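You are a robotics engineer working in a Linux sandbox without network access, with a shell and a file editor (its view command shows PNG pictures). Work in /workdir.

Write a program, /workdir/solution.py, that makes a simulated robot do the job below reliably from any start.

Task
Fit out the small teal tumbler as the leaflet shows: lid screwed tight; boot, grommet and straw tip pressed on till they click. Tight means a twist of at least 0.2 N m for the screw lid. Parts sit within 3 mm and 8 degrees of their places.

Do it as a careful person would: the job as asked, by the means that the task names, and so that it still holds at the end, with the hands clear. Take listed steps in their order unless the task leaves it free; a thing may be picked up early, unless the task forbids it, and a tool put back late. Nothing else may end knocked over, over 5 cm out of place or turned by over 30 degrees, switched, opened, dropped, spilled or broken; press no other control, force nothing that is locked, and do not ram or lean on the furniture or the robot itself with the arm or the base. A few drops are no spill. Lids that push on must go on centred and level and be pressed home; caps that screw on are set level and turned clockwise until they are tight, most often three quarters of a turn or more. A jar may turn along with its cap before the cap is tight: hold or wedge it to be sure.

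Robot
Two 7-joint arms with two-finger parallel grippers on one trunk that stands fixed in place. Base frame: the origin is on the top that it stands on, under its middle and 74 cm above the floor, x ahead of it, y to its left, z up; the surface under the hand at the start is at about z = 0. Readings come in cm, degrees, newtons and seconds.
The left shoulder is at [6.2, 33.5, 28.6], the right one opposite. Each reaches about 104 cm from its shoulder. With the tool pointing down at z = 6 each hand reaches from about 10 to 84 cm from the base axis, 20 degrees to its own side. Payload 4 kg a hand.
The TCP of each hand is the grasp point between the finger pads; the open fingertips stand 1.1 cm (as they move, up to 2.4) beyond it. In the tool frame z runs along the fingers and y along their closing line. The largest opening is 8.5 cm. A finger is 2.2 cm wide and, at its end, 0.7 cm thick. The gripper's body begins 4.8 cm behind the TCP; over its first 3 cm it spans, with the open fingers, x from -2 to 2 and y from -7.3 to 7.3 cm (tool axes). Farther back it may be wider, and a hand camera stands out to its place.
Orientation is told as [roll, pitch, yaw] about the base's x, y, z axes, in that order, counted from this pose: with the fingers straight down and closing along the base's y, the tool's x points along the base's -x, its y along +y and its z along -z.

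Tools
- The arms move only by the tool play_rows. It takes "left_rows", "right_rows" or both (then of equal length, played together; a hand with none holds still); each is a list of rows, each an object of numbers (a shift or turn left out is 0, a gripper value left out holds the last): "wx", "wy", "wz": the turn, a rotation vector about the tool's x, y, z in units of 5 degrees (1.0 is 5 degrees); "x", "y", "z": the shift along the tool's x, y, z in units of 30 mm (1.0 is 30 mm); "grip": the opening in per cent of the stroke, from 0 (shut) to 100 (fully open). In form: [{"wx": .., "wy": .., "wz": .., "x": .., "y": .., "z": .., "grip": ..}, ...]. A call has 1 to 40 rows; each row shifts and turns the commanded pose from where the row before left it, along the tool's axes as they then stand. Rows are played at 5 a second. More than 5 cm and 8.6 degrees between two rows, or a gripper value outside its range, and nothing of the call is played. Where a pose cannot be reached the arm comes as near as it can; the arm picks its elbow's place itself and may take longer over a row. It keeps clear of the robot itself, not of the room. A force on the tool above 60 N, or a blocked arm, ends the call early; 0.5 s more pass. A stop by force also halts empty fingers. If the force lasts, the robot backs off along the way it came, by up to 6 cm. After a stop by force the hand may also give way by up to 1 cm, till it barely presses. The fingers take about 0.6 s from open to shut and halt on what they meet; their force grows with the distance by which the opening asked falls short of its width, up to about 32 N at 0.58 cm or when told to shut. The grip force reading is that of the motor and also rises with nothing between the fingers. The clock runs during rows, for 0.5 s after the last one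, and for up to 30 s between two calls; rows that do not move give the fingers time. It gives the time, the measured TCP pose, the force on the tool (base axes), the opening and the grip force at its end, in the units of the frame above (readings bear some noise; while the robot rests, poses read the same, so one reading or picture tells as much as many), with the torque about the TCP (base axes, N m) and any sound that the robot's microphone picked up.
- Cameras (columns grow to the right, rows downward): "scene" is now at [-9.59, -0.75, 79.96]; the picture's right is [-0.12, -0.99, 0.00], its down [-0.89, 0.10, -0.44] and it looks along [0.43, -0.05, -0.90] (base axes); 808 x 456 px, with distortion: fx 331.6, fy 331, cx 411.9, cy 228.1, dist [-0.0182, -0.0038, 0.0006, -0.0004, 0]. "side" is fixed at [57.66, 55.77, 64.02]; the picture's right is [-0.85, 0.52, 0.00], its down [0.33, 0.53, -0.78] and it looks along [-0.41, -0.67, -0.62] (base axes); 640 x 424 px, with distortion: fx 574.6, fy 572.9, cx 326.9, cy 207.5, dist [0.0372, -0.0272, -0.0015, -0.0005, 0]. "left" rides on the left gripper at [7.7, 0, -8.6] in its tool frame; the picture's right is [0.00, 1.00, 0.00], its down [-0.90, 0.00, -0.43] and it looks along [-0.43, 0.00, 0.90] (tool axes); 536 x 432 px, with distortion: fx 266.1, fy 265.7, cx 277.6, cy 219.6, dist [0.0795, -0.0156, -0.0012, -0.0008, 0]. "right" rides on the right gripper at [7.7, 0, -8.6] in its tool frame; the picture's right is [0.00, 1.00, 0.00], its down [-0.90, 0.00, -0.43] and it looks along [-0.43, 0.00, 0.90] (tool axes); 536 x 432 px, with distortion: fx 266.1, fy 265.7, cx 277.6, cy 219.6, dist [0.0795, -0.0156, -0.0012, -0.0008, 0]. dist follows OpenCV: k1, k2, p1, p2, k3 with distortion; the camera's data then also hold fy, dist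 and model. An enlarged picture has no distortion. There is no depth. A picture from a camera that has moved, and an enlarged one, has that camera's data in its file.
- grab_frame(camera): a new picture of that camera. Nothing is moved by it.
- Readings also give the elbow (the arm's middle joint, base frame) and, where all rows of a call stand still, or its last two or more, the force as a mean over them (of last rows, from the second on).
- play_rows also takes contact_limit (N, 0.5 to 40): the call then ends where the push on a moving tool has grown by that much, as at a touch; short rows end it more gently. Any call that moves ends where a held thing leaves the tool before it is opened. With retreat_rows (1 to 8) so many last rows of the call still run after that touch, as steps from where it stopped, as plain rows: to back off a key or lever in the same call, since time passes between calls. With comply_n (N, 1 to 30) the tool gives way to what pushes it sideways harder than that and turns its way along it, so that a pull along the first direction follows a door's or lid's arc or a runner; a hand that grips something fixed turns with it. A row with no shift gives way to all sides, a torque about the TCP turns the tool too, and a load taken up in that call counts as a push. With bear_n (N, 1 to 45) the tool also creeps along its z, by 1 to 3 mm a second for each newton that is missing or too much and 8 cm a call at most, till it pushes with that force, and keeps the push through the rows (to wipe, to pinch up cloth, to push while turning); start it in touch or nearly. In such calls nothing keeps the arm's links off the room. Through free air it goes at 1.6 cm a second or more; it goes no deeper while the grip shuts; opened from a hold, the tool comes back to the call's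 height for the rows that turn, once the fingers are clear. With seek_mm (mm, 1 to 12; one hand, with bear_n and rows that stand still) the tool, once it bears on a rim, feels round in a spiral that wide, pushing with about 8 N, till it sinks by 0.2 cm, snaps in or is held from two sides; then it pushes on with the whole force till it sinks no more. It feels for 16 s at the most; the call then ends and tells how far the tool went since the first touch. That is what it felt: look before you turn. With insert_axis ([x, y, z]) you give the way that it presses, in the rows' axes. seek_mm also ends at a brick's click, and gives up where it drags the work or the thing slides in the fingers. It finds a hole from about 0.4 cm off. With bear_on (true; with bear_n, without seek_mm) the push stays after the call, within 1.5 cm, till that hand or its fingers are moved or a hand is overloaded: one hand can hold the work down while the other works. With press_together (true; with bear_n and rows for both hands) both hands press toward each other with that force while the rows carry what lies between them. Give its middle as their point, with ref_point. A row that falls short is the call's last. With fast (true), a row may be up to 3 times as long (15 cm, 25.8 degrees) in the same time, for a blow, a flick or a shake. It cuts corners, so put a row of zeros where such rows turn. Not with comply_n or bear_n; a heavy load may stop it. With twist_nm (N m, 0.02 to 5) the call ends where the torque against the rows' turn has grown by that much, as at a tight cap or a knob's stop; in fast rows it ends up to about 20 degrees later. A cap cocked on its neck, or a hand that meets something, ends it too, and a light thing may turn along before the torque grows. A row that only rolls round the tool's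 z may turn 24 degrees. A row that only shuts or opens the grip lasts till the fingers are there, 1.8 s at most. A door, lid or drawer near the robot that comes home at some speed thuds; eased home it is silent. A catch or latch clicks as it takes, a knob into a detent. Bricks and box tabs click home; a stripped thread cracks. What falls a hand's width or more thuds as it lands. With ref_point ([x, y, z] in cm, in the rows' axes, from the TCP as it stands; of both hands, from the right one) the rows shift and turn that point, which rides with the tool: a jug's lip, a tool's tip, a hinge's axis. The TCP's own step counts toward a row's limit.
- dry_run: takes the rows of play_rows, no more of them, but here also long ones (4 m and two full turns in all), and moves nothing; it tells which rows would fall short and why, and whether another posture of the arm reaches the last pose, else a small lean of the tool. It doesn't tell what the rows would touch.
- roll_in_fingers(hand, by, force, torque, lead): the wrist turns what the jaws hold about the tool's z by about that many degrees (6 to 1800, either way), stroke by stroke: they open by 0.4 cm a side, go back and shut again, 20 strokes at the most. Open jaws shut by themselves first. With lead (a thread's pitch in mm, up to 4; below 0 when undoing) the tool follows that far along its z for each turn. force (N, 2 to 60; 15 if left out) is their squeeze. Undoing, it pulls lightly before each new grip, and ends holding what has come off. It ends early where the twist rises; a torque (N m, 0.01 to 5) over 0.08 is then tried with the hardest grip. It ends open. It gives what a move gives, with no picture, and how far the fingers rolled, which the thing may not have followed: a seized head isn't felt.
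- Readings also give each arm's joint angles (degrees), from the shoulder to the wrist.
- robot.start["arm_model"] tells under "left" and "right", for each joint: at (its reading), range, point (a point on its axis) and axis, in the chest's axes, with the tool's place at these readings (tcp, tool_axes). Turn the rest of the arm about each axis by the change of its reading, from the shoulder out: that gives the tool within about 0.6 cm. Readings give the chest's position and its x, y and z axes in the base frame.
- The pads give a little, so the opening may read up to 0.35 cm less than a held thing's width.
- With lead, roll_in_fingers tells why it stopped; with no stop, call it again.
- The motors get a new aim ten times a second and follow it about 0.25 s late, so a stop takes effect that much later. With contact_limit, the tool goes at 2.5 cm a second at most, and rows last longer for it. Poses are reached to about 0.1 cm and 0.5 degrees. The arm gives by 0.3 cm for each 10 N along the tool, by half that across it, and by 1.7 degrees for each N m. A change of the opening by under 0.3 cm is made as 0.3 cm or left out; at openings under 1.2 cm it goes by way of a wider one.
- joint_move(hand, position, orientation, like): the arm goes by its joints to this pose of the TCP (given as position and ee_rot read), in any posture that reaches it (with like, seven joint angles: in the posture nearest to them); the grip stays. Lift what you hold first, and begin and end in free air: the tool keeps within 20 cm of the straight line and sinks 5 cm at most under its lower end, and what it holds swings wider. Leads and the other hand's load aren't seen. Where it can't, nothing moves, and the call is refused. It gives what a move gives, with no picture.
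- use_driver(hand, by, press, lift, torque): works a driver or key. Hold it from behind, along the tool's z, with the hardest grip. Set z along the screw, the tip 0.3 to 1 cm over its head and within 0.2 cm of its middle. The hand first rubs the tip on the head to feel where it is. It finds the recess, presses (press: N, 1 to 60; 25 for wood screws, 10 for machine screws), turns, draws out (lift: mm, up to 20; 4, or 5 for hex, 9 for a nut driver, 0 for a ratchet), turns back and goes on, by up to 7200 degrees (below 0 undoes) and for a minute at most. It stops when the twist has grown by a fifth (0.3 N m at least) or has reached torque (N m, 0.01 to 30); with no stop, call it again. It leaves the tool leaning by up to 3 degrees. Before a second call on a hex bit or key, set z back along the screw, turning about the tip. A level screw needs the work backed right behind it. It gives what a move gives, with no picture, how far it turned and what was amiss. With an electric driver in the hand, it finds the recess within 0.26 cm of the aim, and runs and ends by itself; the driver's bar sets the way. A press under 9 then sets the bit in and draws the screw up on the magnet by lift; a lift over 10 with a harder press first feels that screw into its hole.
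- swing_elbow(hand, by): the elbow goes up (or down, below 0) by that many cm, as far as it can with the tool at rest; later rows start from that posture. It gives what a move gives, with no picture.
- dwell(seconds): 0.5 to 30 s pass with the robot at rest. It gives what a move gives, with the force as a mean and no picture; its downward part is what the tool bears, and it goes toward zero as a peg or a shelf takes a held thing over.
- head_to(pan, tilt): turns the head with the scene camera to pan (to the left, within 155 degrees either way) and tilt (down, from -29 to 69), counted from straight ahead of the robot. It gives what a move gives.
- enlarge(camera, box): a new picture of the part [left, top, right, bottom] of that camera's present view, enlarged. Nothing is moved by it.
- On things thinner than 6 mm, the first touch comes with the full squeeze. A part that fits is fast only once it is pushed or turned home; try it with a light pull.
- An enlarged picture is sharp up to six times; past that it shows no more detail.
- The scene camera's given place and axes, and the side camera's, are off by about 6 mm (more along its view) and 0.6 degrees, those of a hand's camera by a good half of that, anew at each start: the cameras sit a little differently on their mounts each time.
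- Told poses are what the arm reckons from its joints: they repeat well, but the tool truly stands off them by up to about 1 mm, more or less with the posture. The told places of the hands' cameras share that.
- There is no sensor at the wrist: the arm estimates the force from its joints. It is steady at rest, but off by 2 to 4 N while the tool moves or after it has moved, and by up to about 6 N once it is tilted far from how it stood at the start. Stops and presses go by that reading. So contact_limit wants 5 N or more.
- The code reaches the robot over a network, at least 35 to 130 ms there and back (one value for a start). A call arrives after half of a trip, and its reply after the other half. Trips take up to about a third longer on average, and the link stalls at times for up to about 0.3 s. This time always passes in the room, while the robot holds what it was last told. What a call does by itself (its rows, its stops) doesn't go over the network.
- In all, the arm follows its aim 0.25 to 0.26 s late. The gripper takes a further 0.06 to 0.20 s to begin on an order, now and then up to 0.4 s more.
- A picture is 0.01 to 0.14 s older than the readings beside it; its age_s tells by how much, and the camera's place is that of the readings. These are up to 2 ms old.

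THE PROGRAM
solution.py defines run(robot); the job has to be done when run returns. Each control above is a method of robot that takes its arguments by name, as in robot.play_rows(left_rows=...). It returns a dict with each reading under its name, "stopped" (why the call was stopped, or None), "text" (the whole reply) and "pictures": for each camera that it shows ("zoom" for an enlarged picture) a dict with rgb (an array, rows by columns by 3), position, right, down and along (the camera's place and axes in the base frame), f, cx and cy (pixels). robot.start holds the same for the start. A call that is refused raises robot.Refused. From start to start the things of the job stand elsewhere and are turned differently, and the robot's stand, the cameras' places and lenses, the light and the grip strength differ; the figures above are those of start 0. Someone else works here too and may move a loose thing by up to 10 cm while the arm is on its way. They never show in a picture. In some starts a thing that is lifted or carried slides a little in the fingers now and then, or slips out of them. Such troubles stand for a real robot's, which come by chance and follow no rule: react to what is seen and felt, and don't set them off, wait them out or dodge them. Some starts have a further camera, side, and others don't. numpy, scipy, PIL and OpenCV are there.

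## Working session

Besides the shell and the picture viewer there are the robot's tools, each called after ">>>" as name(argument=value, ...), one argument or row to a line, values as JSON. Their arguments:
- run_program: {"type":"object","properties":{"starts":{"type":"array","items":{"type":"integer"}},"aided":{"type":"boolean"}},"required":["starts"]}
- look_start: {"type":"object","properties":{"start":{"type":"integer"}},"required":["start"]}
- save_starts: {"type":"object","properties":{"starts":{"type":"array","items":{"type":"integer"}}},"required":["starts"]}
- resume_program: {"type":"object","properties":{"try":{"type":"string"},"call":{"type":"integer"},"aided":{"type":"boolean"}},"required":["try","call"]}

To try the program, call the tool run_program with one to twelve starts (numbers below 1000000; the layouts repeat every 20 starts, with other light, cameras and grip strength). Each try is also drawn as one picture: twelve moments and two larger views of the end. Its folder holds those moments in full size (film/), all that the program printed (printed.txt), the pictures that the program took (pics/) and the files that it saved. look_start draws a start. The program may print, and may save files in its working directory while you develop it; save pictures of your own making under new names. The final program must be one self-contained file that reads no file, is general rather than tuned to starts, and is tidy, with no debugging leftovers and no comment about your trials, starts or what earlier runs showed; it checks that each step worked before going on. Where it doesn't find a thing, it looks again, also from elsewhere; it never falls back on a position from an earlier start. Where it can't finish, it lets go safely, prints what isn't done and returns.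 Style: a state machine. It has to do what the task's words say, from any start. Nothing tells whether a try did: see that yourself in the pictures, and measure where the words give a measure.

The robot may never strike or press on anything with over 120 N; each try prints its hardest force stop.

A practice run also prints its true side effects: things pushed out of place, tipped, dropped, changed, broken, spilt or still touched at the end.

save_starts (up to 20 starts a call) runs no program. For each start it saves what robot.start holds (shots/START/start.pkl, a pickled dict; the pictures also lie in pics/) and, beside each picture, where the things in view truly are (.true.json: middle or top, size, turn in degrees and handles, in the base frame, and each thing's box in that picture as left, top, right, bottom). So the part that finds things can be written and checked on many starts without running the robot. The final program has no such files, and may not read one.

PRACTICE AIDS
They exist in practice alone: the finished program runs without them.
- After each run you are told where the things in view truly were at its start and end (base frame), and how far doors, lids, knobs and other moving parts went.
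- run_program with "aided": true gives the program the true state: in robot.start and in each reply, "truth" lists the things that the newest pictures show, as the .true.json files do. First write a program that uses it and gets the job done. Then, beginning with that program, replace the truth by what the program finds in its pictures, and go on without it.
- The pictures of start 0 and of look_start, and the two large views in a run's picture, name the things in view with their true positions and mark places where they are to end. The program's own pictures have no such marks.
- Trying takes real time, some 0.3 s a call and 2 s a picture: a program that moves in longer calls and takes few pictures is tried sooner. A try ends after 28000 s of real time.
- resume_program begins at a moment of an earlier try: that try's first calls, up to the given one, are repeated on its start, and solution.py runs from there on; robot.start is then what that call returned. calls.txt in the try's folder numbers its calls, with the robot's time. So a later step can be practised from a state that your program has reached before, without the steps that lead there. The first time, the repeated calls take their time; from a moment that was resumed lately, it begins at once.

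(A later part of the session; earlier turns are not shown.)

```bash
cd /workdir; cat src/40_vision.py src/42_things.py src/44_find.py
```

```text
# --------------------------------------------------------------------------- seeing

BINS = 12       # of the edges' directions
HUES = {'purple': (55., 0.06), 'teal': (148., 0.15), 'pink': (0., 0.12),        # hue, least saturation
        'yellow': (-80., 0.15), 'wood': (-58., 0.08)}


def tints(rgb):
    """The chroma (as complex numbers) and the brightness of a picture, on a log scale."""
    r, g, b = np.moveaxis(np.log(cv2.GaussianBlur(np.asarray(rgb, np.float32), (0, 0), 1.) + 12), -1, 0)
    return (r - g) / 1.414 + 1j * (2 * b - r - g) / 2.449, (r + g + b) / 3


def colour_cast(rgb):
    """The chroma of grey in a picture that shows mostly the table."""
    chroma, light = tints(rgb)
    chroma = chroma[light > np.percentile(light, 40)]
    return np.median(chroma.real) + 1j * np.median(chroma.imag)


def sector(normals):
    """The bins of edges with these normals."""
    return np.round(azimuth(normals) / 180 * BINS).astype(int) % BINS


def told_camera(picture):
    camera = shift(*picture['position'])
    camera[:3, :3] = np.column_stack([picture[axis] for axis in ('right', 'down', 'along')])
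    return camera


class View:
    """An enlarged picture with its camera's pose, its edges and its colours."""

    def __init__(self, picture, camera, cast=0., screens=()):
        self.rgb = np.asarray(picture['rgb'], np.float32)
        self.camera = camera
        self.focal, self.middle = picture['f'], np.array([picture['cx'], picture['cy']])
        self.size = np.array(self.rgb.shape[1::-1])
        self.screens = list(screens)        # bodies that stand in the way
        chroma, light = tints(self.rgb)
        self.chroma, self.light = chroma - cast, light - np.percentile(light, 80)
        self._find_edges()

    @property
    def eye(self):
        return self.camera[:3, 3]

    def _find_edges(self):
        smooth = cv2.GaussianBlur(np.log(self.rgb + 40), (0, 0), 1.2)
        gx, gy = (cv2.Sobel(smooth, -1, dx, 1 - dx) / 8 for dx in (1, 0))
        xx, yy, xy = (cv2.GaussianBlur((a * b).mean(2), (0, 0), 0.7)
                      for a, b in ((gx, gx), (gy, gy), (gx, gy)))
        strength = np.sqrt((xx + yy + np.hypot(xx - yy, 2 * xy)) / 2)
        angle = np.arctan2(2 * xy, xx - yy) / 2
        v, u = np.indices(angle.shape, np.float32)
        before, after = (cv2.remap(strength, u + k * np.cos(angle), v + k * np.sin(angle),
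                                   cv2.INTER_LINEAR, borderMode=cv2.BORDER_REPLICATE) for k in (-1, 1))
        crest = (strength >= before) & (strength > after)
        crest &= strength > max(3.2 * np.median(strength), 0.005)
        _, label, stats, _ = cv2.connectedComponentsWithStats(crest.astype(np.uint8))
        crest &= stats[label, cv2.CC_STAT_AREA] >= 10
        crest[:2, :2] = True
        offset = ((before - after) / np.minimum(before - 2 * strength + after, -1e-9) / 2)[crest].clip(-1, 1)
        across = np.column_stack([np.cos(angle[crest]), np.sin(angle[crest])])
        self.edge_pixels = np.column_stack([u[crest], v[crest]]) + offset[:, None] * across
        self.edge_tree = cKDTree(self._keys(self.edge_pixels, across))
        blank = np.ones((BINS,) + crest.shape, np.uint8)
        blank[:, crest] = np.abs(wrap(angle[crest] / np.pi * BINS - np.arange(BINS)[:, None], BINS)) > 1.1
        self.edge_distance = np.stack([cv2.distanceTransform(layer, cv2.DIST_L2, 3) for layer in blank])

    @staticmethod
    def _keys(pixels, across):
        double = 2 * np.arctan2(across[:, 1], across[:, 0])
        return np.column_stack([pixels, 4 * np.cos(double), 4 * np.sin(double)])

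    def project(self, points):
        local = (points - self.eye) @ self.camera[:3, :3]
        return self.middle + self.focal * local[..., :2] / np.maximum(local[..., 2:], 1e-3)

    def rays(self, pixels):
        slopes = (np.asarray(pixels, float) - self.middle) / self.focal
        return np.concatenate([slopes, np.ones_like(slopes[..., :1])], -1) @ self.camera[:3, :3].T

    def at_height(self, pixels, z):
        rays = self.rays(pixels)
        return self.eye + rays * (z - self.eye[2]) / rays[..., 2:]

    def scale(self, point):
        """Pixels for each cm at that point."""
        return self.focal / max((point - self.eye) @ self.camera[:3, 2], 1.)

    def inside(self, pixels):
        return np.all((pixels > 3) & (pixels < self.size - 4), -1)

    def likeness(self, colour):
        """How much each pixel looks like that colour, from 0 to 1."""
        if colour == 'dark':
            return np.clip(-self.light / 0.3, 0, 1)
        if colour == 'white':
            return np.clip(self.light / 0.3 + 2.4, 0, 1) * np.clip(3 - np.abs(self.chroma) / 0.06, 0, 1)
        hue, least = HUES[colour]
        chroma = self.chroma * np.exp(-1j * np.radians(hue))
        return np.clip((chroma.real - 1.4 * np.abs(chroma.imag)) / least, 0, 1)

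    def outline(self, bodies, spacing):
        """The edges that the bodies turn to the camera: points, pixels, the pixels' normals, weights."""
        rows = np.concatenate([body.outline(self.eye, spacing) for body in bodies])
        rows = rows[in_sight(rows[:, :3] + 0.02 * rows[:, 6:9], self.eye, bodies)]
        pixels = self.project(rows[:, :3])
        along = unit(self.project(rows[:, :3] + 0.01 * rows[:, 3:6]) - pixels)
        return rows[:, :3], pixels, along[:, ::-1] * [1, -1], rows[:, 9]

    def shows(self, points, screens):
        seen = self.inside(self.project(points))
        seen[seen] = in_sight(points[seen] + 0.05 * unit(self.eye - points[seen]), self.eye, self.screens + screens)
        return seen

    def flow(self, points, axes):
        """How the points' pixels move with a small shift and turn about the given axes."""
        lever = points - axes[:3, 3]
        moves = [np.broadcast_to(a, points.shape) for a in axes[:3, :3].T]
        moves += [np.cross(a, lever) for a in axes[:3, :3].T]
        here = self.project(points)
        return np.stack([(self.project(points + 1e-3 * m) - here) / 1e-3 for m in moves], -1)

    def lookup(self, image, pixels, *layer):
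        u, v = ((pixels[..., k] + 0.5).clip(0, self.size[k] - 1).astype(int) for k in (0, 1))
        return image[(*layer, v, u)]


class Fit:
    """Fits the pose of bodies (a list, or a list for each view) to the edges in some views.

    The pose may leave its first guess by shifts along, and turns about, the given axes;
    slack holds the likely size of each (three in cm, three in degrees)."""

    def __init__(self, bodies, guess, views, axes, slack, screens=()):
        self.bodies, self.guess, self.views, self.axes = bodies, guess, views, axes
        self.screens = list(screens)
        self.slack = np.maximum(np.r_[slack[:3], np.radians(slack[3:])], 1e-5)
        self.step = np.zeros(6)
        self.score = 0.         # the share of the visible outline that lies on edges
        self.shown = 0.         # the share of the outline that is visible

    @property
    def pose(self):
        return self.axes @ nudge(self.step) @ inv(self.axes) @ self.guess

    def bodies_in(self, view):
        return moved(self.bodies[view] if isinstance(self.bodies, dict) else self.bodies, self.pose)

    def _outlines(self, spacing):
        axes = self.axes @ shift(*self.step[:3])
        outlines, self.shown = [], 0.
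        for view in self.views:
            points, *rest = view.outline(self.bodies_in(view), spacing / view.scale(axes[:3, 3]))
            seen = view.shows(points, self.screens)
            if seen.any():
                outlines.append((view, *(values[seen] for values in rest), view.flow(points[seen], axes)))
                self.shown = max(self.shown, seen.mean())
        return outlines

    def search(self, tries=3000):
        """Looks for the best pose anywhere within the slack, from coarse to fine."""
        chance = np.random.default_rng(0)
        outlines = self._outlines(7.)
        if not outlines:
            return self
        reach = np.sqrt(np.mean(np.concatenate([np.sum(o[4] ** 2, 1) for o in outlines]), 0))
        blur = np.clip(np.max(reach * self.slack) / 9, 2.5, 9.)
        steps = chance.uniform(-2, 2, (tries, 6)) * self.slack - self.step
        steps[0] = 0
        while True:
            score = 0
            for view, pixels, across, weight, flow in outlines:
                some = chance.permutation(len(pixels))[:160]
                distance = view.lookup(view.edge_distance, pixels[some] + np.tensordot(steps, flow[some], (1, 2)),
                                       sector(across[some]))
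                score = score + np.average(np.exp(-0.5 * (distance / blur) ** 2), 1, weight[some]) / len(outlines)
            score -= 0.004 * np.sum(((self.step + steps) / self.slack) ** 2, 1)
            best = steps[np.argsort(-score)[:40]]
            if blur < 1.3:
                self.step = self.step + best[0]
                return self
            spread = np.minimum(blur / np.maximum(reach, 1e-6), self.slack / 2)
            steps = np.concatenate([best, (best[:, None] + chance.normal(size=(40, 20, 6)) * spread).reshape(-1, 6)])
            blur *= 0.7

    def polish(self):
        """Draws the outline onto the nearest edges, and scores how much of it lies on one."""
        for tolerance in (3., 2., 1.2):
            outlines = self._outlines(5.)
            if not outlines:
                return self
            change = np.zeros(6)
            for _ in range(4):
                normal, pull = np.diag(self.slack ** -2), -(self.step + change) / self.slack ** 2
                found = total = 0.
                for view, pixels, across, weight, flow in outlines:
                    here = pixels + flow @ change
                    distance, index = view.edge_tree.query(view._keys(here, across))
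                    miss = np.sum((view.edge_pixels[index] - here) * across, 1)
                    trust = weight * np.exp(-0.5 * (distance / (1.5 * tolerance)) ** 2 - 0.5 * (miss / tolerance) ** 2)
                    slope = np.einsum('ni,nij->nj', across, flow)
                    normal += slope.T @ (slope * trust[:, None]) / 4
                    pull += slope.T @ (miss * trust) / 4
                    found += np.sum(weight * ((distance < 3) & (np.abs(miss) < 1.8)))
                    total += np.sum(weight)
                change += np.linalg.solve(normal, pull)
            self.step = self.step + change
        self.score = found / (total + 5)
        return self


# --------------------------------------------------------------------------- the things of the job

BOARD_TOP = 1.8


class Thing:
    """Something to look for, in a frame whose z points up when it stands as it should.

    colour is that of the first body. rests lists the ways it may lie, as (tilt, roll). It looks the
    same after a turn of period degrees about z; None means that it is round."""

    def __init__(self, name, colour, bodies, solids, rests=((0, 0),), period=None, stand=None):
        self.name, self.colour, self.bodies, self.shell = name, colour, bodies, solids
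        self.rests, self.period = rests, period
        self.stand = stand              # its height when it sits in its holder on a board
        self.hull = np.concatenate([body.outline(eye, 0.3)[:, :3] for body in bodies for eye in 99 * np.eye(3)])
        self.centre = (self.hull.min(0) + self.hull.max(0)) / 2
        self.radius = norm(self.hull - self.centre, axis=1).max()
        self.skin = bodies[0].skin(self.radius / 12 if colour == 'dark' else min(self.radius / 6, 0.4))
        self.pose = None

    def middle(self, pose=None):
        return carry(self.pose if pose is None else pose, self.centre[None])[0]

    def heights(self, pose):
        return carry(pose, self.hull)[:, 2]

    def solids(self):
        return moved(self.shell, self.pose)

    def figure(self):
        return moved(self.bodies, self.pose)

    def attitudes(self, rests, step=14.):
        """Its orientations in those rests, turned every way about the vertical."""
        for tilt, roll in rests:
            sweep = 360 * abs(np.sin(np.radians(tilt))) if self.period is None else 360
            span = self.period if self.period and tilt % 180 == 0 else 360
            for heading in np.linspace(0, span, max(1, round(sweep * span / 360 / step)), endpoint=False):
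                yield turn('z', heading) @ turn('y', tilt) @ turn('z', roll)


class Grasp:
    """Ways to take a part across its axis.

    The fingertips go reach cm past the axis point at the given height. The tool comes down the axis,
    or leans by one of the tilts about its closing line. A grasp that has fits can put the part in its place."""

    def __init__(self, width, height, reach, tilts, fits=(), spins=range(0, 360, 15), aside=0., margin=1.6, cost=0.):
        self.width, self.opening = width, min(width + margin, STROKE)
        spin_angle, tilt = (a.ravel() for a in np.meshgrid(spins, sorted({s * t for t in tilts for s in (1, -1)})))
        self.tools = (turn('z', spin_angle) @ shift(0, aside, height) @ turn('y', tilt) @ HANG
                      @ shift(z=reach - fingertip(width)))
        self.fits = np.isin(np.abs(tilt), fits)
        self.costs = cost + self.fits * (tilt / 25) ** 2


class Part(Thing):
    """A thing that goes onto the tumbler, with its origin at the height seat."""

    def __init__(self, *description, seat, grasps, click=None, reversible=False, soft=False, **more):
        super().__init__(*description, **more)
        self.seat, self.grasps = seat, grasps
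        self.click = click              # for a push fit: the radius at which to press on its top
        self.reversible = reversible    # may it go on either way up?
        self.soft = soft                # does it squash in the grip?
        self.top = self.hull[:, 2].max()
        self.fitted = False
        self.balls = np.concatenate([cover(solid) for solid in self.shell])

    def ways_up(self):
        """The changes of its frame that leave it looking the same and fit to go on."""
        return [np.eye(4)] + [shift(z=self.top) @ turn('x', 180)] * self.reversible

    def in_holder(self):
        level = self.stand and abs(self.pose[2, 2]) > 0.98
        return bool(level) and abs(self.middle()[2] - self.centre[2] - self.stand) < 0.4


def cover(solid):
    """Balls that roughly fill a cylinder."""
    radius, half = solid.half
    size = min(radius, half)
    ring = spin(np.tile([radius - size, 0.], (10, 1)), np.arange(10) * np.pi / 5)[:10 if radius > half else 1]
    levels = np.linspace(size - half, half - size, int((half - size) / size * 1.5) + 1 + (half > size))
    centres = carry(solid.pose, np.concatenate([ring + level * UP for level in levels]))
    return np.column_stack([centres, np.full(len(centres), size)])


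def lying(*tilts):
    return [(tilt, 0) for tilt in tilts]


def make_parts():
    """The parts in the leaflet's order."""
    across_ring = (-30, -15, 0, 15, 30, 150, 165, 180, 195, 210)
    across_petals = range(0, 360, 60)
    petal = Lathe((0, .09), (.47, .09), (.62, .24), (.62, .86), (.47, 1.01), (0, 1.01))
    petals = [petal.moved(turn('z', angle) @ shift(1.32)) for angle in across_petals]
    return [
        Part('boot', 'purple',
             [Lathe((0, 0), (3.15, 0), (3.27, .12), (3.27, 2.55), (3.07, 2.55), (2.95, 2.43), (2.95, .4), (0, .4))],
             [rod(3.25, 0, 2.6)], rests=lying(0, 180, 25, 90), seat=0.,
             grasps=[Grasp(6.4, 1.5, .6, (0, 20, 180), fits=(0, 20)), Grasp(6.4, 1.3, .6, (90,), cost=1)]),
        Part('tumbler', 'teal',
             [Lathe((0, 0), (2.7, 0), (2.9, .2), (2.9, 10.6), (0, 10.6)),
              Lathe((2.25, 10.6), (2.56, 10.6), (2.56, 12.58), (2.44, 12.7), (2.25, 12.7))],
             [rod(2.88, 0, 10.7), rod(2.58, 10.7, 12.7)], rests=lying(90, 0, 180), seat=.4, click=2.4,
             grasps=[Grasp(5.15, 11.7, .8, (0,), fits=(0,), margin=2.2), Grasp(5.7, 1.2, .8, (180,), margin=2.)]
             + [Grasp(5.7, height, reach, (70, 90, 110), cost=abs(height - 6) / 2 + (1 - reach))
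                for height in (3, 4.5, 6, 7.5) for reach in (1., .5)]),
        Part('handle', 'purple',
             [Lathe((2.74, 0), (3.12, 0), (3.12, .68), (2.64, .68), (2.64, .1))]
             + tube(.39, (3.1, 0, .34), (4.8, 0, .34), (5.47, 0, -.3), (5.47, 0, -4.15), (4.69, 0, -5.75)),
             [rod(3.12, 0, .65), rod(.4, -5.9, .7, 5.4), rod(.7, -.05, .7, 4.1)],
             rests=[(0, 0), (180, 0), (-37, 0), (90, 60), (90, -60)], period=360, stand=8.6, seat=11.1,
             grasps=[Grasp(6.2, .33, .65, (0, 20, 40, 160, 180), fits=(0, 20), spins=across_ring, margin=1.5),
                     Grasp(6.2, .33, .15, (180,), spins=across_ring, cost=1),
                     Grasp(6.2, .33, .5, (60, 90, 120), spins=range(0, 360, 15), cost=2)]),
        Part('seal', 'white',
             [Lathe((1.79, 0), (2., 0), (2.15, .15), (2.15, .62), (2.59, .62), (2.59, .85), (1.79, .85))],
             [rod(2.58, 0, .85)], rests=lying(0, 180, 25, 155), stand=2.52, seat=12.5,
             grasps=[Grasp(1.1, .6, .22, (0, 15, 30), fits=(0, 15), aside=2., margin=1.4),
                     Grasp(1.1, .45, .25, (150, 165, 180), aside=2., margin=1.4)]),
        Part('lid', 'purple',
             [Lathe((2.62, 0), (2.98, 0), (2.98, 1.78), (2.86, 1.9), (.81, 1.9), (.71, 1.8), (.71, 1.5), (2.62, 1.5))],
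             [rod(2.95, 0, 1.9)], rests=lying(0, 30, 180, 150, 90), seat=11.9,
             grasps=[Grasp(5.85, 1.1, .5, (0, 15, 30, 60, 90, 120, 150, 180), fits=(0, 15, 30)),
                     Grasp(5.85, 1.3, .2, (0, 15, 30), fits=(0, 15, 30), cost=1)]),
        Part('grommet', 'white',
             [Lathe((.43, 0), (.54, 0), (.64, .1), (.64, .61), (1.1, .61), (1.1, 1.43), (1., 1.53), (.63, 1.53),
                    (.43, 1.33))],
             [rod(1.08, .6, 1.53), rod(.63, 0, .6)], rests=lying(0, 51, 180, 90, 130), stand=1.2, seat=13.2,
             click=.85, soft=True,
             grasps=[Grasp(2.1, 1.1, .3, (0, 15), fits=(0, 15), margin=1.4),
                     Grasp(2.1, 1.1, .1, (0, 15, 30), fits=(0, 15, 30), margin=1.2, cost=.7),
                     Grasp(1.25, .3, .25, (150, 165, 180), margin=1.4),
                     Grasp(2.1, 1., .25, (60, 90, 120), margin=1.2, cost=1)]),
        Part('straw', 'pink',
             [Lathe((.29, 0), (.33, 0), (.4, .07), (.4, 17.73), (.33, 17.8), (.29, 17.8))],
             [rod(.4, 0, 17.8)], rests=lying(0, 90, 75), stand=.2, seat=1.2, reversible=True,
             grasps=[Grasp(.8, 16.3, .9, (0,), fits=(0,), margin=1.8)]
             + [Grasp(.8, height, .25, (70, 90, 110), cost=abs(height - 11) / 6) for height in (2, 5, 8, 11, 13)]),
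        Part('daisy', 'white',
             petals + [Lathe((.57, 0), (.84, 0), (.9, .06), (.9, 1.04), (.84, 1.1), (.57, 1.1), (.45, .98), (.45, .12))],
             [rod(1.85, 0, 1.1)], rests=[(0, 0), (30, 0), (30, 30), (90, 30)], period=60, stand=2.6, seat=14.7,
             reversible=True,
             grasps=[Grasp(3.5, .55, .6, (0, 20), fits=(0, 20), spins=across_petals),
                     Grasp(3.5, .55, .35, (0, 20, 45, 90), fits=(0, 20), spins=across_petals, cost=.7)]),
        Part('tip', 'yellow',
             [Lathe((.42, 0), (.65, 0), (.65, 1.), (.52, 2.62), (.27, 2.62), (.27, 1.), (.42, 1.))],
             [rod(.65, 0, 2.62)], rests=lying(0, 90, 180), stand=2.6, seat=18., click=0.,
             grasps=[Grasp(1.27, 1.3, .5, (0, 20), fits=(0, 20)),
                     Grasp(1.2, 1.8, .25, (0,), fits=(0,), cost=1),
                     Grasp(1.3, .1, .45, (90,)), Grasp(1.3, .5, .3, (120, 135, 160, 180))]),
    ]


def make_fixtures():
    """The things that stay where they are: two boards, the handle's post and the leaflet."""
    boards = [Thing('board', 'dark', [Block(width / 2, 11., BOARD_TOP / 2).moved(shift(z=BOARD_TOP / 2))],
                    [Solid(shift(z=BOARD_TOP / 2), (width / 2, 11., BOARD_TOP / 2))], period=180)
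              for width in (19., 18.)]
    post = Thing('post', 'wood', [drum(2.9, 0, 6.8), drum(2.3, 6.8, 7.3)], [rod(2.9, 0, 7.3)])
    sheet = turn('y', 32.) @ shift(z=15.5)
    leaflet = Thing('leaflet', 'white', [Block(14.85, 21., .1).moved(sheet @ shift(z=.8) @ turn('y', -90))],
                    [Solid(sheet @ shift(5.), (5., 21., 15.5))], period=360)
    return boards, post, leaflet


# --------------------------------------------------------------------------- finding

def slide(view, thing, poses, allowed):
    """Slides the thing's outline, in each of the poses, over the view.

    allowed(points, pose) tells where its middle may be. Yields scores with the best poses."""
    likeness = view.likeness(thing.colour)
    size = thing.radius * view.scale(view.at_height(view.size / 2, BOARD_TOP))
    blur = np.clip(0.06 * size, 1.5, 7.)
    stride, border = int(blur + 0.5), int(1.6 * size) + 1
    layers = np.concatenate([np.maximum(0, 1 - view.edge_distance / (3 * blur)), likeness[None]], dtype=np.float32)
    layers = np.pad(layers, ((0, 0), (border, border), (border, border)))
    strides = np.array([1, layers.shape[2]])
    likely = (cv2.blur(likeness, (border, border)) > 0.02) & (view.edge_distance.min(0) < 0.8 * size)
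    pixels = stride * np.argwhere(likely[::stride, ::stride])[:, ::-1]
    cells = (pixels // (0.15 * view.focal)) @ [1, 1000]
    sample = thing.skin[::len(thing.skin) // 60 + 1]

    def gather(anchors, offsets, layer):
        offsets = np.clip(np.round(offsets), -border, border).astype(int) + border
        return layers.ravel()[(anchors @ strides)[:, None] + offsets @ strides + layer * layers[0].size]

    for pose in poses:
        centre = thing.middle(pose)
        spots = view.at_height(pixels, centre[2])
        free = allowed(spots, pose)
        for cell in np.unique(cells[free]):
            here = np.flatnonzero(free & (cells == cell))
            middle = spots[here].mean(0)
            placed = shift(*middle - centre) @ pose
            bodies, origin = moved(thing.bodies, placed), view.project(middle)
            _, outline, across, weight = view.outline(bodies, thing.radius / 5)
            some = slice(None, None, len(outline) // 50 + 1)
            edges = gather(pixels[here], outline[some] - origin, sector(across[some]))
            skin = carry(placed, sample)
            tint = gather(pixels[here], view.project(skin[in_sight(skin, view.eye, bodies)]) - origin, BINS)
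            score = edges @ weight[some] / weight[some].sum() * (0.4 + 0.6 * tint.sum(1) / max(tint.shape[1], 1))
            yield score.max(), shift(*spots[here[np.argmax(score)]] - centre) @ pose


def colouring(view, thing, pose, screens):
    """The share of the thing's visible surface that has its colour."""
    skin = carry(pose, thing.skin)
    skin = skin[view.shows(skin, moved(thing.bodies, pose) + screens)]
    return view.lookup(view.likeness(thing.colour), view.project(skin)).sum() / max(len(skin), 1)


def refit(thing, pose, views, slack, screens=(), tries=1000):
    """Fits a thing near the pose; slack is in the base's axes. The fit's merit tells how well it matches."""
    axes = shift(*thing.middle(pose))
    fit = Fit(thing.bodies, pose, views, axes, slack, screens).search(tries).polish()
    tint = np.mean([colouring(view, thing, fit.pose, fit.screens) for view in views])
    fit.merit = fit.score * (0.5 + 0.5 * tint) * min(1., fit.shown / 0.6)
    return fit


def find(thing, views, poses, allowed, slack, screens=(), count=4):
    """The best few fits of a thing in the views, best first."""
    guesses = [(score, pose, view) for view in views for score, pose in slide(view, thing, poses, allowed)]
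    kept = []
    for _, pose, view in sorted(guesses, key=lambda guess: -guess[0]):
        if len(kept) < count and not any(alike(thing, pose, other) for other, _ in kept):
            kept.append((pose, view))
    fits = [refit(thing, pose, [view], slack, screens) for pose, view in kept]
    return sorted(fits, key=lambda fit: -fit.merit)


def alike(thing, a, b):
    close = norm(thing.middle(a) - thing.middle(b)) < max(1.5, thing.radius / 2)
    turned = thing.period and abs(wrap(azimuth((inv(a) @ b)[:3, 0]), thing.period)) > 35
    return close and between(a[:3, 2], b[:3, 2]) < 22 and not turned
```

```bash
cd /workdir; cat src/46_room.py src/50_arm.py
```

```text
# --------------------------------------------------------------------------- what is where

ROUGH = (.5, .5, .3, 8., 8., 8.)        # slack of a fit after a search, and ...
LEVEL = (.5, .5, .3, .4, .4, 8.)        # ... of one whose thing stands level


class Room:
    """All that the robot knows of the table."""

    def __init__(self):
        self.parts = make_parts()
        self.named = {part.name: part for part in self.parts}
        self.boards, self.post, self.leaflet = make_fixtures()
        self.fixtures = self.boards + [self.post, self.leaflet]
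        self.holders = {}               # pegs and rails, by the part that was seen on them
        self.mistakes = []              # (part, place) where a closer look showed nothing

    def known(self, but=()):
        return [thing for thing in self.fixtures + self.parts if thing.pose is not None and thing not in but]

    def fitted(self):
        return [part for part in self.parts if part.fitted]

    def solids(self, but=()):
        bounds = [Solid(shift(0, 72, 50), (100, 10, 50)), Solid(shift(76, 0, 50), (10, 100, 50))]
        holders = [solid for part, solid in self.holders.items() if part not in but]
        return bounds + holders + [solid for thing in self.known(but) for solid in thing.solids()]

    def screens(self, but=()):
        return [body for thing in self.known(but) if thing is not self.leaflet for body in thing.figure()]

    @staticmethod
    def trunk(side=None):
        """The robot's own stand, head post and shoulders, without the shoulder on that side."""
        return ([Solid(shift(-1, 0, 6), (9, 3, 6)), rod(5, 0, 6),
                 rod(2.5, 0, 72).moved(shift(z=11) @ turn('y', -11))]
                + [rod(6, 0, 35, 6, 33 * sign) for name, sign in SIDES.items() if name != side])

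    def off_boards(self, points):
        """How far the points lie outside the boards, seen from above; below 0 over one."""
        flat = [Solid(board.pose, (*board.shell[0].half[:2], 999)) for board in self.boards]
        return np.min([solid.distance(points) for solid in flat], 0)

    def on_table(self, points):
        """Which points lie within the arms' range and not under the leaflet."""
        sheet = (points - self.leaflet.pose[:3, 3]) @ self.leaflet.pose[:3, :3]
        hidden = (sheet[:, 0] > 1 + 0.6 * points[:, 2]) & (np.abs(sheet[:, 1]) < 23)
        return (points[:, 0] > 6) & (points[:, 0] < 58) & (np.abs(points[:, 1]) < 52) & ~hidden

    # ---- the furniture

    def find_fixtures(self, view):
        """Looks for the boards, the post and the leaflet in a view of the whole table."""
        def in_range(points, pose):
            return (points[:, 0] > 8) & (points[:, 0] < 80) & (np.abs(points[:, 1]) < 52)

        def clear_of_boards(points, pose):
            taken = [board.pose[:2, 3] for board in self.boards if board.pose is not None]
            return in_range(points, pose) & np.all([norm(points[:, :2] - at, axis=1) > 16 for at in taken], 0)

        for least in (0.3, 0.4):
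            for thing in self.fixtures:
                thing.pose = None
            for board in self.boards:
                self._place(board, view, list(board.attitudes(board.rests, 8.)), clear_of_boards, least)
            self.register(view)
        self._place(self.leaflet, view, turn('z', np.arange(-36., 37., 6.)), in_range, 0.4)
        self._place(self.post, view, [shift(z=BOARD_TOP)], lambda points, pose: self.off_boards(points) < 0, 0.15)

    def _place(self, thing, view, poses, allowed, least):
        fits = find(thing, [view], poses, allowed, (1., 1., .1, .3, .3, 5.), count=3)
        if not fits or fits[0].merit < least:
            raise Trouble(f'the {thing.name} is not in sight')
        thing.pose = upright(fits[0].pose, poses[0][2, 3])

    def register(self, view):
        """Corrects the scene camera's place by the things whose places are known."""
        fit = Fit(self.screens(), np.eye(4), [view], view.camera, (.6, .6, 1.5, .4, .4, .4)).search().polish()
        view.camera = inv(fit.pose) @ view.camera

    def review(self, view, centre, but):
        """Corrects the places of the things around a point by a hand camera's view."""
        for thing in self.known(but + self.fitted()):
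            if min(solid.distance(centre) for solid in thing.solids()) < 12:
                fit = refit(thing, thing.pose, [view], (.9, .9, .02, .1, .1, 1.5), self.screens([thing]))
                if fit.score > 0.55 and fit.shown > 0.2:
                    change = fit.pose @ inv(thing.pose)
                    thing.pose = fit.pose
                    if thing in self.holders:
                        self.holders[thing] = self.holders[thing].moved(change)

    def crowding(self, points, radius, but):
        """How unfit places on the table are for a thing that needs that much room; 0 is good."""
        gaps = [solid.distance(points + height * UP) - wanted for solid in self.solids(but) + self.trunk()
                for height, wanted in ((1.5, radius), (8., radius + 4))]
        return np.maximum(0, -np.min(gaps, 0))

    def free_spot(self, radius, but, near=(26., 0.)):
        """The place on the table, near the given one, with most room for a thing."""
        points = np.array([(x, y, 0.) for x in range(17, 42) for y in range(-30, 31)])
        return points[np.argmin(self.crowding(points, radius, but) + norm(points[:, :2] - near, axis=1) / 15)]

    # ---- the tumbler with what is on it

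    def cup(self):
        """The fitted parts as one thing, whose x points along the handle."""
        parts = self.fitted()
        parts = parts[1:2] + parts[:1] + parts[2:]
        handle = self.named['handle']
        pose = upright(self.named['boot'].pose, self.named['boot'].pose[2, 3])
        if handle.fitted:
            pose = shift(*pose[:3, 3]) @ turn('z', azimuth(handle.pose[:3, 0]))
        cup = Thing('tumbler', parts[0].colour, moved([b for part in parts for b in part.figure()], inv(pose)),
                    [], period=360 if handle.fitted else None)
        cup.pose = pose
        return cup

    def move_cup(self, pose):
        old = self.cup().pose
        for part in self.fitted():
            part.pose = pose @ inv(old) @ part.pose

    def find_cup(self, views, screens=()):
        """Looks for the tumbler anywhere in the views. Tells whether it is there."""
        cup = self.cup()
        fits = find(cup, views, self.resting(cup, cup.rests), lambda points, pose: self.may_lie(cup, points, pose),
                    LEVEL, self.screens(self.fitted()) + list(screens))
        if not fits or fits[0].merit < 0.35:
            return False
        self.move_cup(upright(fits[0].pose, BOARD_TOP * (self.off_boards(fits[0].pose[:3, 3]) < 0)))
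        return True

    # ---- the loose parts

    def may_lie(self, thing, points, pose):
        """At which points the thing may be, at the height of that pose."""
        off = self.off_boards(points)
        return self.on_table(points) & (off < 1.5 if thing.heights(pose).min() > 0.1 else off > -1.5)

    def resting(self, part, rests):
        """The part's poses, at the origin, on the table, on a board and in its holder."""
        poses = [shift(z=part.stand) @ pose for pose in part.attitudes(lying(0))] if part.stand else []
        for pose in part.attitudes(rests):
            poses += [shift(z=level - part.heights(pose).min()) @ pose for level in (0, BOARD_TOP)]
        return poses

    def look_for(self, part, views, rests, near=None, count=4):
        """The best fit of a loose part, if any; near limits the search to (point, distance)."""
        def allowed(points, pose):
            free = self.may_lie(part, points, pose)
            if near:
                return free & (norm(points[:, :2] - near[0][:2], axis=1) < near[1])
            for other in self.known(self.fixtures + [part]):
                if other.colour == part.colour:
                    free &= norm(points - other.middle(), axis=1) > min(part.radius, other.radius)
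            for place in (place for mistaken, place in self.mistakes if mistaken is part):
                free &= norm(points[:, :2] - place[:2], axis=1) > 2
            return free

        fits = find(part, views, self.resting(part, rests), allowed, ROUGH, self.screens([part]), count)
        return fits[0] if fits else None

    def survey(self, views, parts):
        """Looks for these parts on the whole table: first as they usually lie, then any way up."""
        for part in parts:
            part.pose = None
        for count, least in ((1, 0.55), (None, 0.3)):
            fits = {part: self.look_for(part, views, part.rests[:count], count=3) for part in parts if part.pose is None}
            for part in sorted((p for p in fits if fits[p]), key=lambda p: -fits[p].merit):
                middle = part.middle(fits[part].pose)
                if any(other.colour == part.colour and norm(other.middle() - middle) < 2.5 for other in self.known()):
                    fits[part] = self.look_for(part, views, part.rests[:count], count=3)
                if fits[part] and fits[part].merit > least:
                    self.note(part, fits[part].pose)

    def settled(self, part, fit):
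        """The fit, with the part's distance from the camera corrected by what it rests on."""
        lowest = part.heights(fit.pose).min()
        levels = [0., BOARD_TOP] + ([part.stand] if part.stand and abs(fit.pose[2, 2]) > 0.98 else [])
        if self.off_boards(part.middle(fit.pose)) < -part.radius and not (part.stand and part.stand < 1):
            levels.remove(0.)
        rise = min((level - lowest for level in levels), key=abs)
        if abs(rise) > 0.55:
            return fit
        sight = part.middle(fit.pose) - fit.views[0].eye
        return refit(part, shift(*sight * rise / sight[2]) @ fit.pose, fit.views, (.1, .1, .02, 2., 2., 2.),
                     fit.screens, tries=300)

    def note(self, part, pose):
        """Keeps a loose part's pose, and the holder that it shows to be there."""
        part.pose = pose
        if part.in_holder() and BOARD_TOP < part.stand < 4:
            self.holders[part] = rod(min(part.radius, 2.), 0, part.stand + 0.8, *pose[:2, 3])


def upright(pose, height):
    """The level pose at that height that is nearest to the given one."""
    return shift(*pose[:2, 3], height) @ turn('z', azimuth(pose[:3, 0]))


# --------------------------------------------------------------------------- moving

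class Link:
    """The robot, with its newest readings."""

    def __init__(self, robot):
        self.robot = robot
        self.readings = dict(robot.start)
        self.clicks = 0

    def call(self, control, **arguments):
        try:
            reply = getattr(self.robot, control)(**arguments)
        except self.robot.Refused as refusal:
            raise Trouble(f'{control} was refused: {refusal}') from None
        self.readings.update(reply)
        self.clicks += any('heard' in line and ('snap' in line or 'click' in line)
                           for line in reply['text'].splitlines())
        return reply


class Camera:
    """One of the robot's cameras, with its colour cast and the error of its mount."""

    def __init__(self, link, name):
        self.link, self.name = link, name
        picture = link.call('grab_frame', camera=name)['pictures'][name]
        self.focal, self.middle = picture['f'], np.array([picture['cx'], picture['cy']])
        self.size = np.array(np.shape(picture['rgb'])[1::-1]) - 1
        self.cast = colour_cast(picture['rgb'])
        self.first_place = told_camera(picture)
        self.error = np.eye(4)

    def look(self, place, points, zoom, screens=()):
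        """A view that holds the points, enlarged by zoom at most, from the camera's present place."""
        local = carry(inv(place), np.asarray(points, float))
        pixels = np.clip(self.middle + self.focal * local[:, :2] / np.maximum(local[:, 2:], 1.), 0, self.size)
        low, high = pixels.min(0), pixels.max(0)
        span = self.size * np.clip(np.max((high - low) / self.size), 1 / zoom, 1)
        corner = np.clip((low + high - span) / 2, 0, self.size - span)
        box = [int(value) for value in (*corner, *corner + span)]
        picture = self.link.call('enlarge', camera=self.name, box=box)['pictures']['zoom']
        return View(picture, told_camera(picture) @ self.error, self.cast, screens)


def around(points, margin):
    """The points with a margin on every side."""
    return (np.reshape(points, (-1, 1, 3)) + margin * np.r_[np.eye(3), -np.eye(3)]).reshape(-1, 3)


class Arm:
    """One arm: its readings, what it carries, and the moves it can make."""

    def __init__(self, link, side, room):
        self.link, self.side, self.room = link, side, room
        self.other = None
        self.aim = self.pose            # the commanded pose
        self.part = None                # what the fingers hold ...
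        self.hold = None                # ... its pose in the tool frame ...
        self.grasp = None               # ... and how it was taken
        self.camera = self.mount = None

    def reading(self, name):
        return np.array(self.link.readings[f'{self.side}_{name}'])

    @property
    def pose(self):
        pose = shift(*self.reading('position'))
        pose[:3, :3] = Rotation.from_euler('xyz', self.reading('ee_rot'), degrees=True).as_matrix()
        return pose @ HANG

    @property
    def joints(self):
        return wrap(self.reading('joint angles'))

    @property
    def opening(self):
        return float(self.reading('opening'))

    # ---- looking

    def calibrate(self):
        """Finds how the hand camera truly sits, from the finger pads at three openings."""
        self.camera = Camera(self.link, self.side)
        self.mount = inv(self.pose) @ self.camera.first_place
        pads = {}
        for opening in (1.5, 5., STROKE):
            edges = pad_edges(self.grip(opening)).moved(self.pose)
            corners = around(carry(edges.pose, edges.starts), 0.9)
            pads[self.camera.look(self.pose @ self.mount, corners, 3.)] = [edges]
        camera = next(iter(pads)).camera
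        fit = Fit(pads, np.eye(4), list(pads), camera, (.3, .3, .35, .3, .3, .3)).search().polish().polish()
        if fit.score > 0.6:
            self.camera.error = inv(camera) @ inv(fit.pose) @ camera

    def fingers(self):
        return moved(finger_blocks(self.opening), self.pose)

    def look(self, points, zoom=3.):
        return self.camera.look(self.pose @ self.mount, points, zoom, self.fingers() + self.other.fingers())

    def load(self):
        """The held part's bodies as they are now."""
        squash = np.diag([1., min(1., self.opening / self.grasp.width) if self.part.soft else 1., 1., 1.])
        return moved(self.part.bodies, self.pose @ squash @ self.hold)

    def holds(self):
        """Do the fingers feel the part between them?"""
        least = self.grasp.width * (0.5 if self.part.soft else 0.7) - 0.1
        return least < self.opening < self.grasp.width + 0.55

    def see_hold(self, views):
        """Measures how the part sits in the fingers."""
        axes = self.pose @ shift(z=fingertip(self.opening) - 0.6)
        fits = []
        for slack in ((.25, .08, .25, 2., 3., 3.), (.6, .12, .7, 5., 12., 8.)):
            fits.append(Fit(self.load(), np.eye(4), views, axes, slack).search().polish())
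            if fits[-1].score > 0.7:
                break
        fit = max(fits, key=lambda fit: fit.score)
        if fit.score < 0.4:
            raise Trouble(f'the {self.part.name} is not seen in the fingers')
        self.hold = inv(self.pose) @ fit.pose @ self.pose @ self.hold

    # ---- planning

    def tool_balls(self, opening=None):
        """The hand with its load, or the empty hand at the given opening."""
        if opening is not None:
            return hand_balls(opening)
        balls = hand_balls(self.opening)
        if self.part:
            balls = np.concatenate([balls, place_balls(self.hold, self.part.balls)])
        return balls

    def body_balls(self):
        return np.concatenate([place_balls(self.pose, self.tool_balls()),
                               link_balls(self.side, self.joints)])

    def link_gap(self, joints, solids):
        return gap_to_solids(link_balls(self.side, joints), solids + self.room.trunk(self.side))

    def postures(self, poses, solids):
        """For each run of tool poses (n x m x 4 x 4): the best joints at its first pose, and
        the cost of going through it with that swing of the elbow."""
        joints = inverse(self.side, poses[:, :, None], SWINGS)
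        cost = strain(joints).max(1) + ((SWINGS - 20) / 60) ** 2
        cost[np.abs(np.diff(joints, axis=1)).max((1, 3), initial=0) > 100] = np.inf
        cost += np.maximum(0, 4 - self.link_gap(joints, solids).min(1)) ** 4 / 16
        best = np.argmin(cost, 1)
        rows = np.arange(len(poses))
        return joints[rows, 0, best], cost[rows, best]

    def gaps(self, joints, solids):
        """How far the arm and its load keep from everything, in each posture."""
        tool = place_balls(forward(self.side, joints)[2], self.tool_balls())
        whole = np.concatenate([tool, link_balls(self.side, joints)], -2)
        return np.min([gap_to_solids(tool, solids + self.room.trunk()),
                       self.link_gap(joints, solids),
                       gap_to_balls(whole, self.other.body_balls()) - 1.], 0)

    def route(self, goal):
        """Postures that lead to the goal with room to spare."""
        solids, start = self.room.solids(), self.joints
        ends = self.gaps(np.array([start, goal]), solids)

        def clear(stops):
            way = np.concatenate([np.linspace(a, b, int(np.abs(b - a).max() / 3) + 2)
                                  for a, b in zip(stops, stops[1:])])
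            tips = forward(self.side, way)[2][:, :3, 3]
            from_ends = norm(tips[:, None] - tips[[0, -1]], axis=-1)
            wanted = np.minimum(3., np.min(ends - 0.3 + 0.15 * from_ends, 1))
            return np.all(self.gaps(way, solids) >= wanted)

        def raised(joints, by):
            tool = shift(z=by) @ forward(self.side, joints)[2]
            choice = inverse(self.side, tool, SWINGS)
            return choice[np.argmin(np.abs(choice - joints).sum(1) + strain(choice))]

        detours = [[]]
        for by in (6, 14, 24):
            a, b = raised(start, by), raised(goal, by)
            detours += [[a], [b], [a, b]]
        detours += [[a, self.rest_joints(), b], [self.rest_joints()]]
        chance = np.random.default_rng(1)
        detours += [[(start + goal) / 2 + chance.normal(0, 25, 7)] for _ in range(150)]
        for detour in detours:
            if all(np.isfinite(strain(q)) for q in detour) and clear([start] + detour + [goal]):
                return detour + [goal]
        raise Trouble(f'the {self.side} arm finds no free way')

    def rest_joints(self):
        tool = shift(36, 43 * SIDES[self.side], 38) @ turn('z', 180) @ HANG
        return inverse(self.side, tool, np.array(10.))

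    # ---- acting

    def travel(self, joints, pose=None):
        """Goes by the joints to a posture in free air; pose is the tool's exact pose there."""
        stops = [self.joints] + self.route(joints)
        way = [a + (b - a) * t for a, b in zip(stops, stops[1:])
               for t in np.linspace(0, 1, int(np.abs(b - a).max() / 45) + 2)[1:]]
        for index, posture in enumerate(way):
            last = index == len(way) - 1 and pose is not None
            self.aim = pose if last else forward(self.side, posture)[2]
            with warnings.catch_warnings():
                warnings.simplefilter('ignore')
                angles = Rotation.from_matrix((self.aim @ HANG)[:3, :3]).as_euler('xyz', degrees=True)
            reply = self.link.call('joint_move', hand=self.side, position=self.aim[:3, 3].tolist(),
                                   orientation=angles.tolist(), like=posture.tolist())
            if reply['stopped']:
                self.aim = self.pose
                raise Trouble(f'the {self.side} arm was stopped: {reply["stopped"]}')

    def rest(self):
        if norm(self.pose[:3, 3] - forward(self.side, self.rest_joints())[2][:3, 3]) > 3:
            self.travel(self.rest_joints())

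    def play(self, rows, **options):
        return self.link.call('play_rows', **{f'{self.side}_rows': rows}, **options)

    def glide(self, goal, step=2.5, angle=7., **options):
        """Moves the tool in a straight line. Returns the last reply."""
        change = inv(self.aim) @ goal
        twist = Rotation.from_matrix(change[:3, :3]).as_rotvec()
        count = int(max(norm(change[:3, 3]) / step,
                        np.degrees(norm(twist)) / angle)) + 1
        rows = []
        for k in range(count):
            along = Rotation.from_rotvec(-twist * k / count).apply(change[:3, 3]) / count / 3
            values = np.concatenate([along, np.degrees(twist) / count / 5])
            rows.append(dict(zip(('x', 'y', 'z', 'wx', 'wy', 'wz'), values.tolist())))
        rows.append({'x': 0.})
        for first in range(0, len(rows), 40):
            reply = self.play(rows[first:first + 40], **options)
            if reply['stopped'] or 'out of reach' in reply['text']:
                self.aim = self.pose
                return reply
        self.aim = goal
        return reply

    def grip(self, opening):
        """Opens or shuts the fingers. Returns the opening that they come to."""
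        self.play([{'grip': float(np.clip(opening / STROKE * 100, 0, 100))}])
        return self.opening



    def move(self, goal, **options):
        """Like glide, but the goal has to be reached."""
        reply = self.glide(goal, **options)
        if norm(self.pose[:3, 3] - goal[:3, 3]) > 0.6:
            raise Trouble(f'the {self.side} hand fell short: {reply["stopped"] or "out of reach"}')

    def take(self, part, grasp, hold):
        """Shuts the fingers on a part."""
        self.part, self.grasp, self.hold = part, grasp, hold
        self.grip(0)
        if not self.holds():
            self.let_go()
            raise Trouble(f'the fingers missed the {part.name}')

    def let_go(self):
        self.part = None
        self.grip(self.grasp.opening)

    def back_off(self, distance):
        """Draws the hand back along its fingers."""
        self.glide(self.aim @ shift(z=-distance), step=1.5)
```

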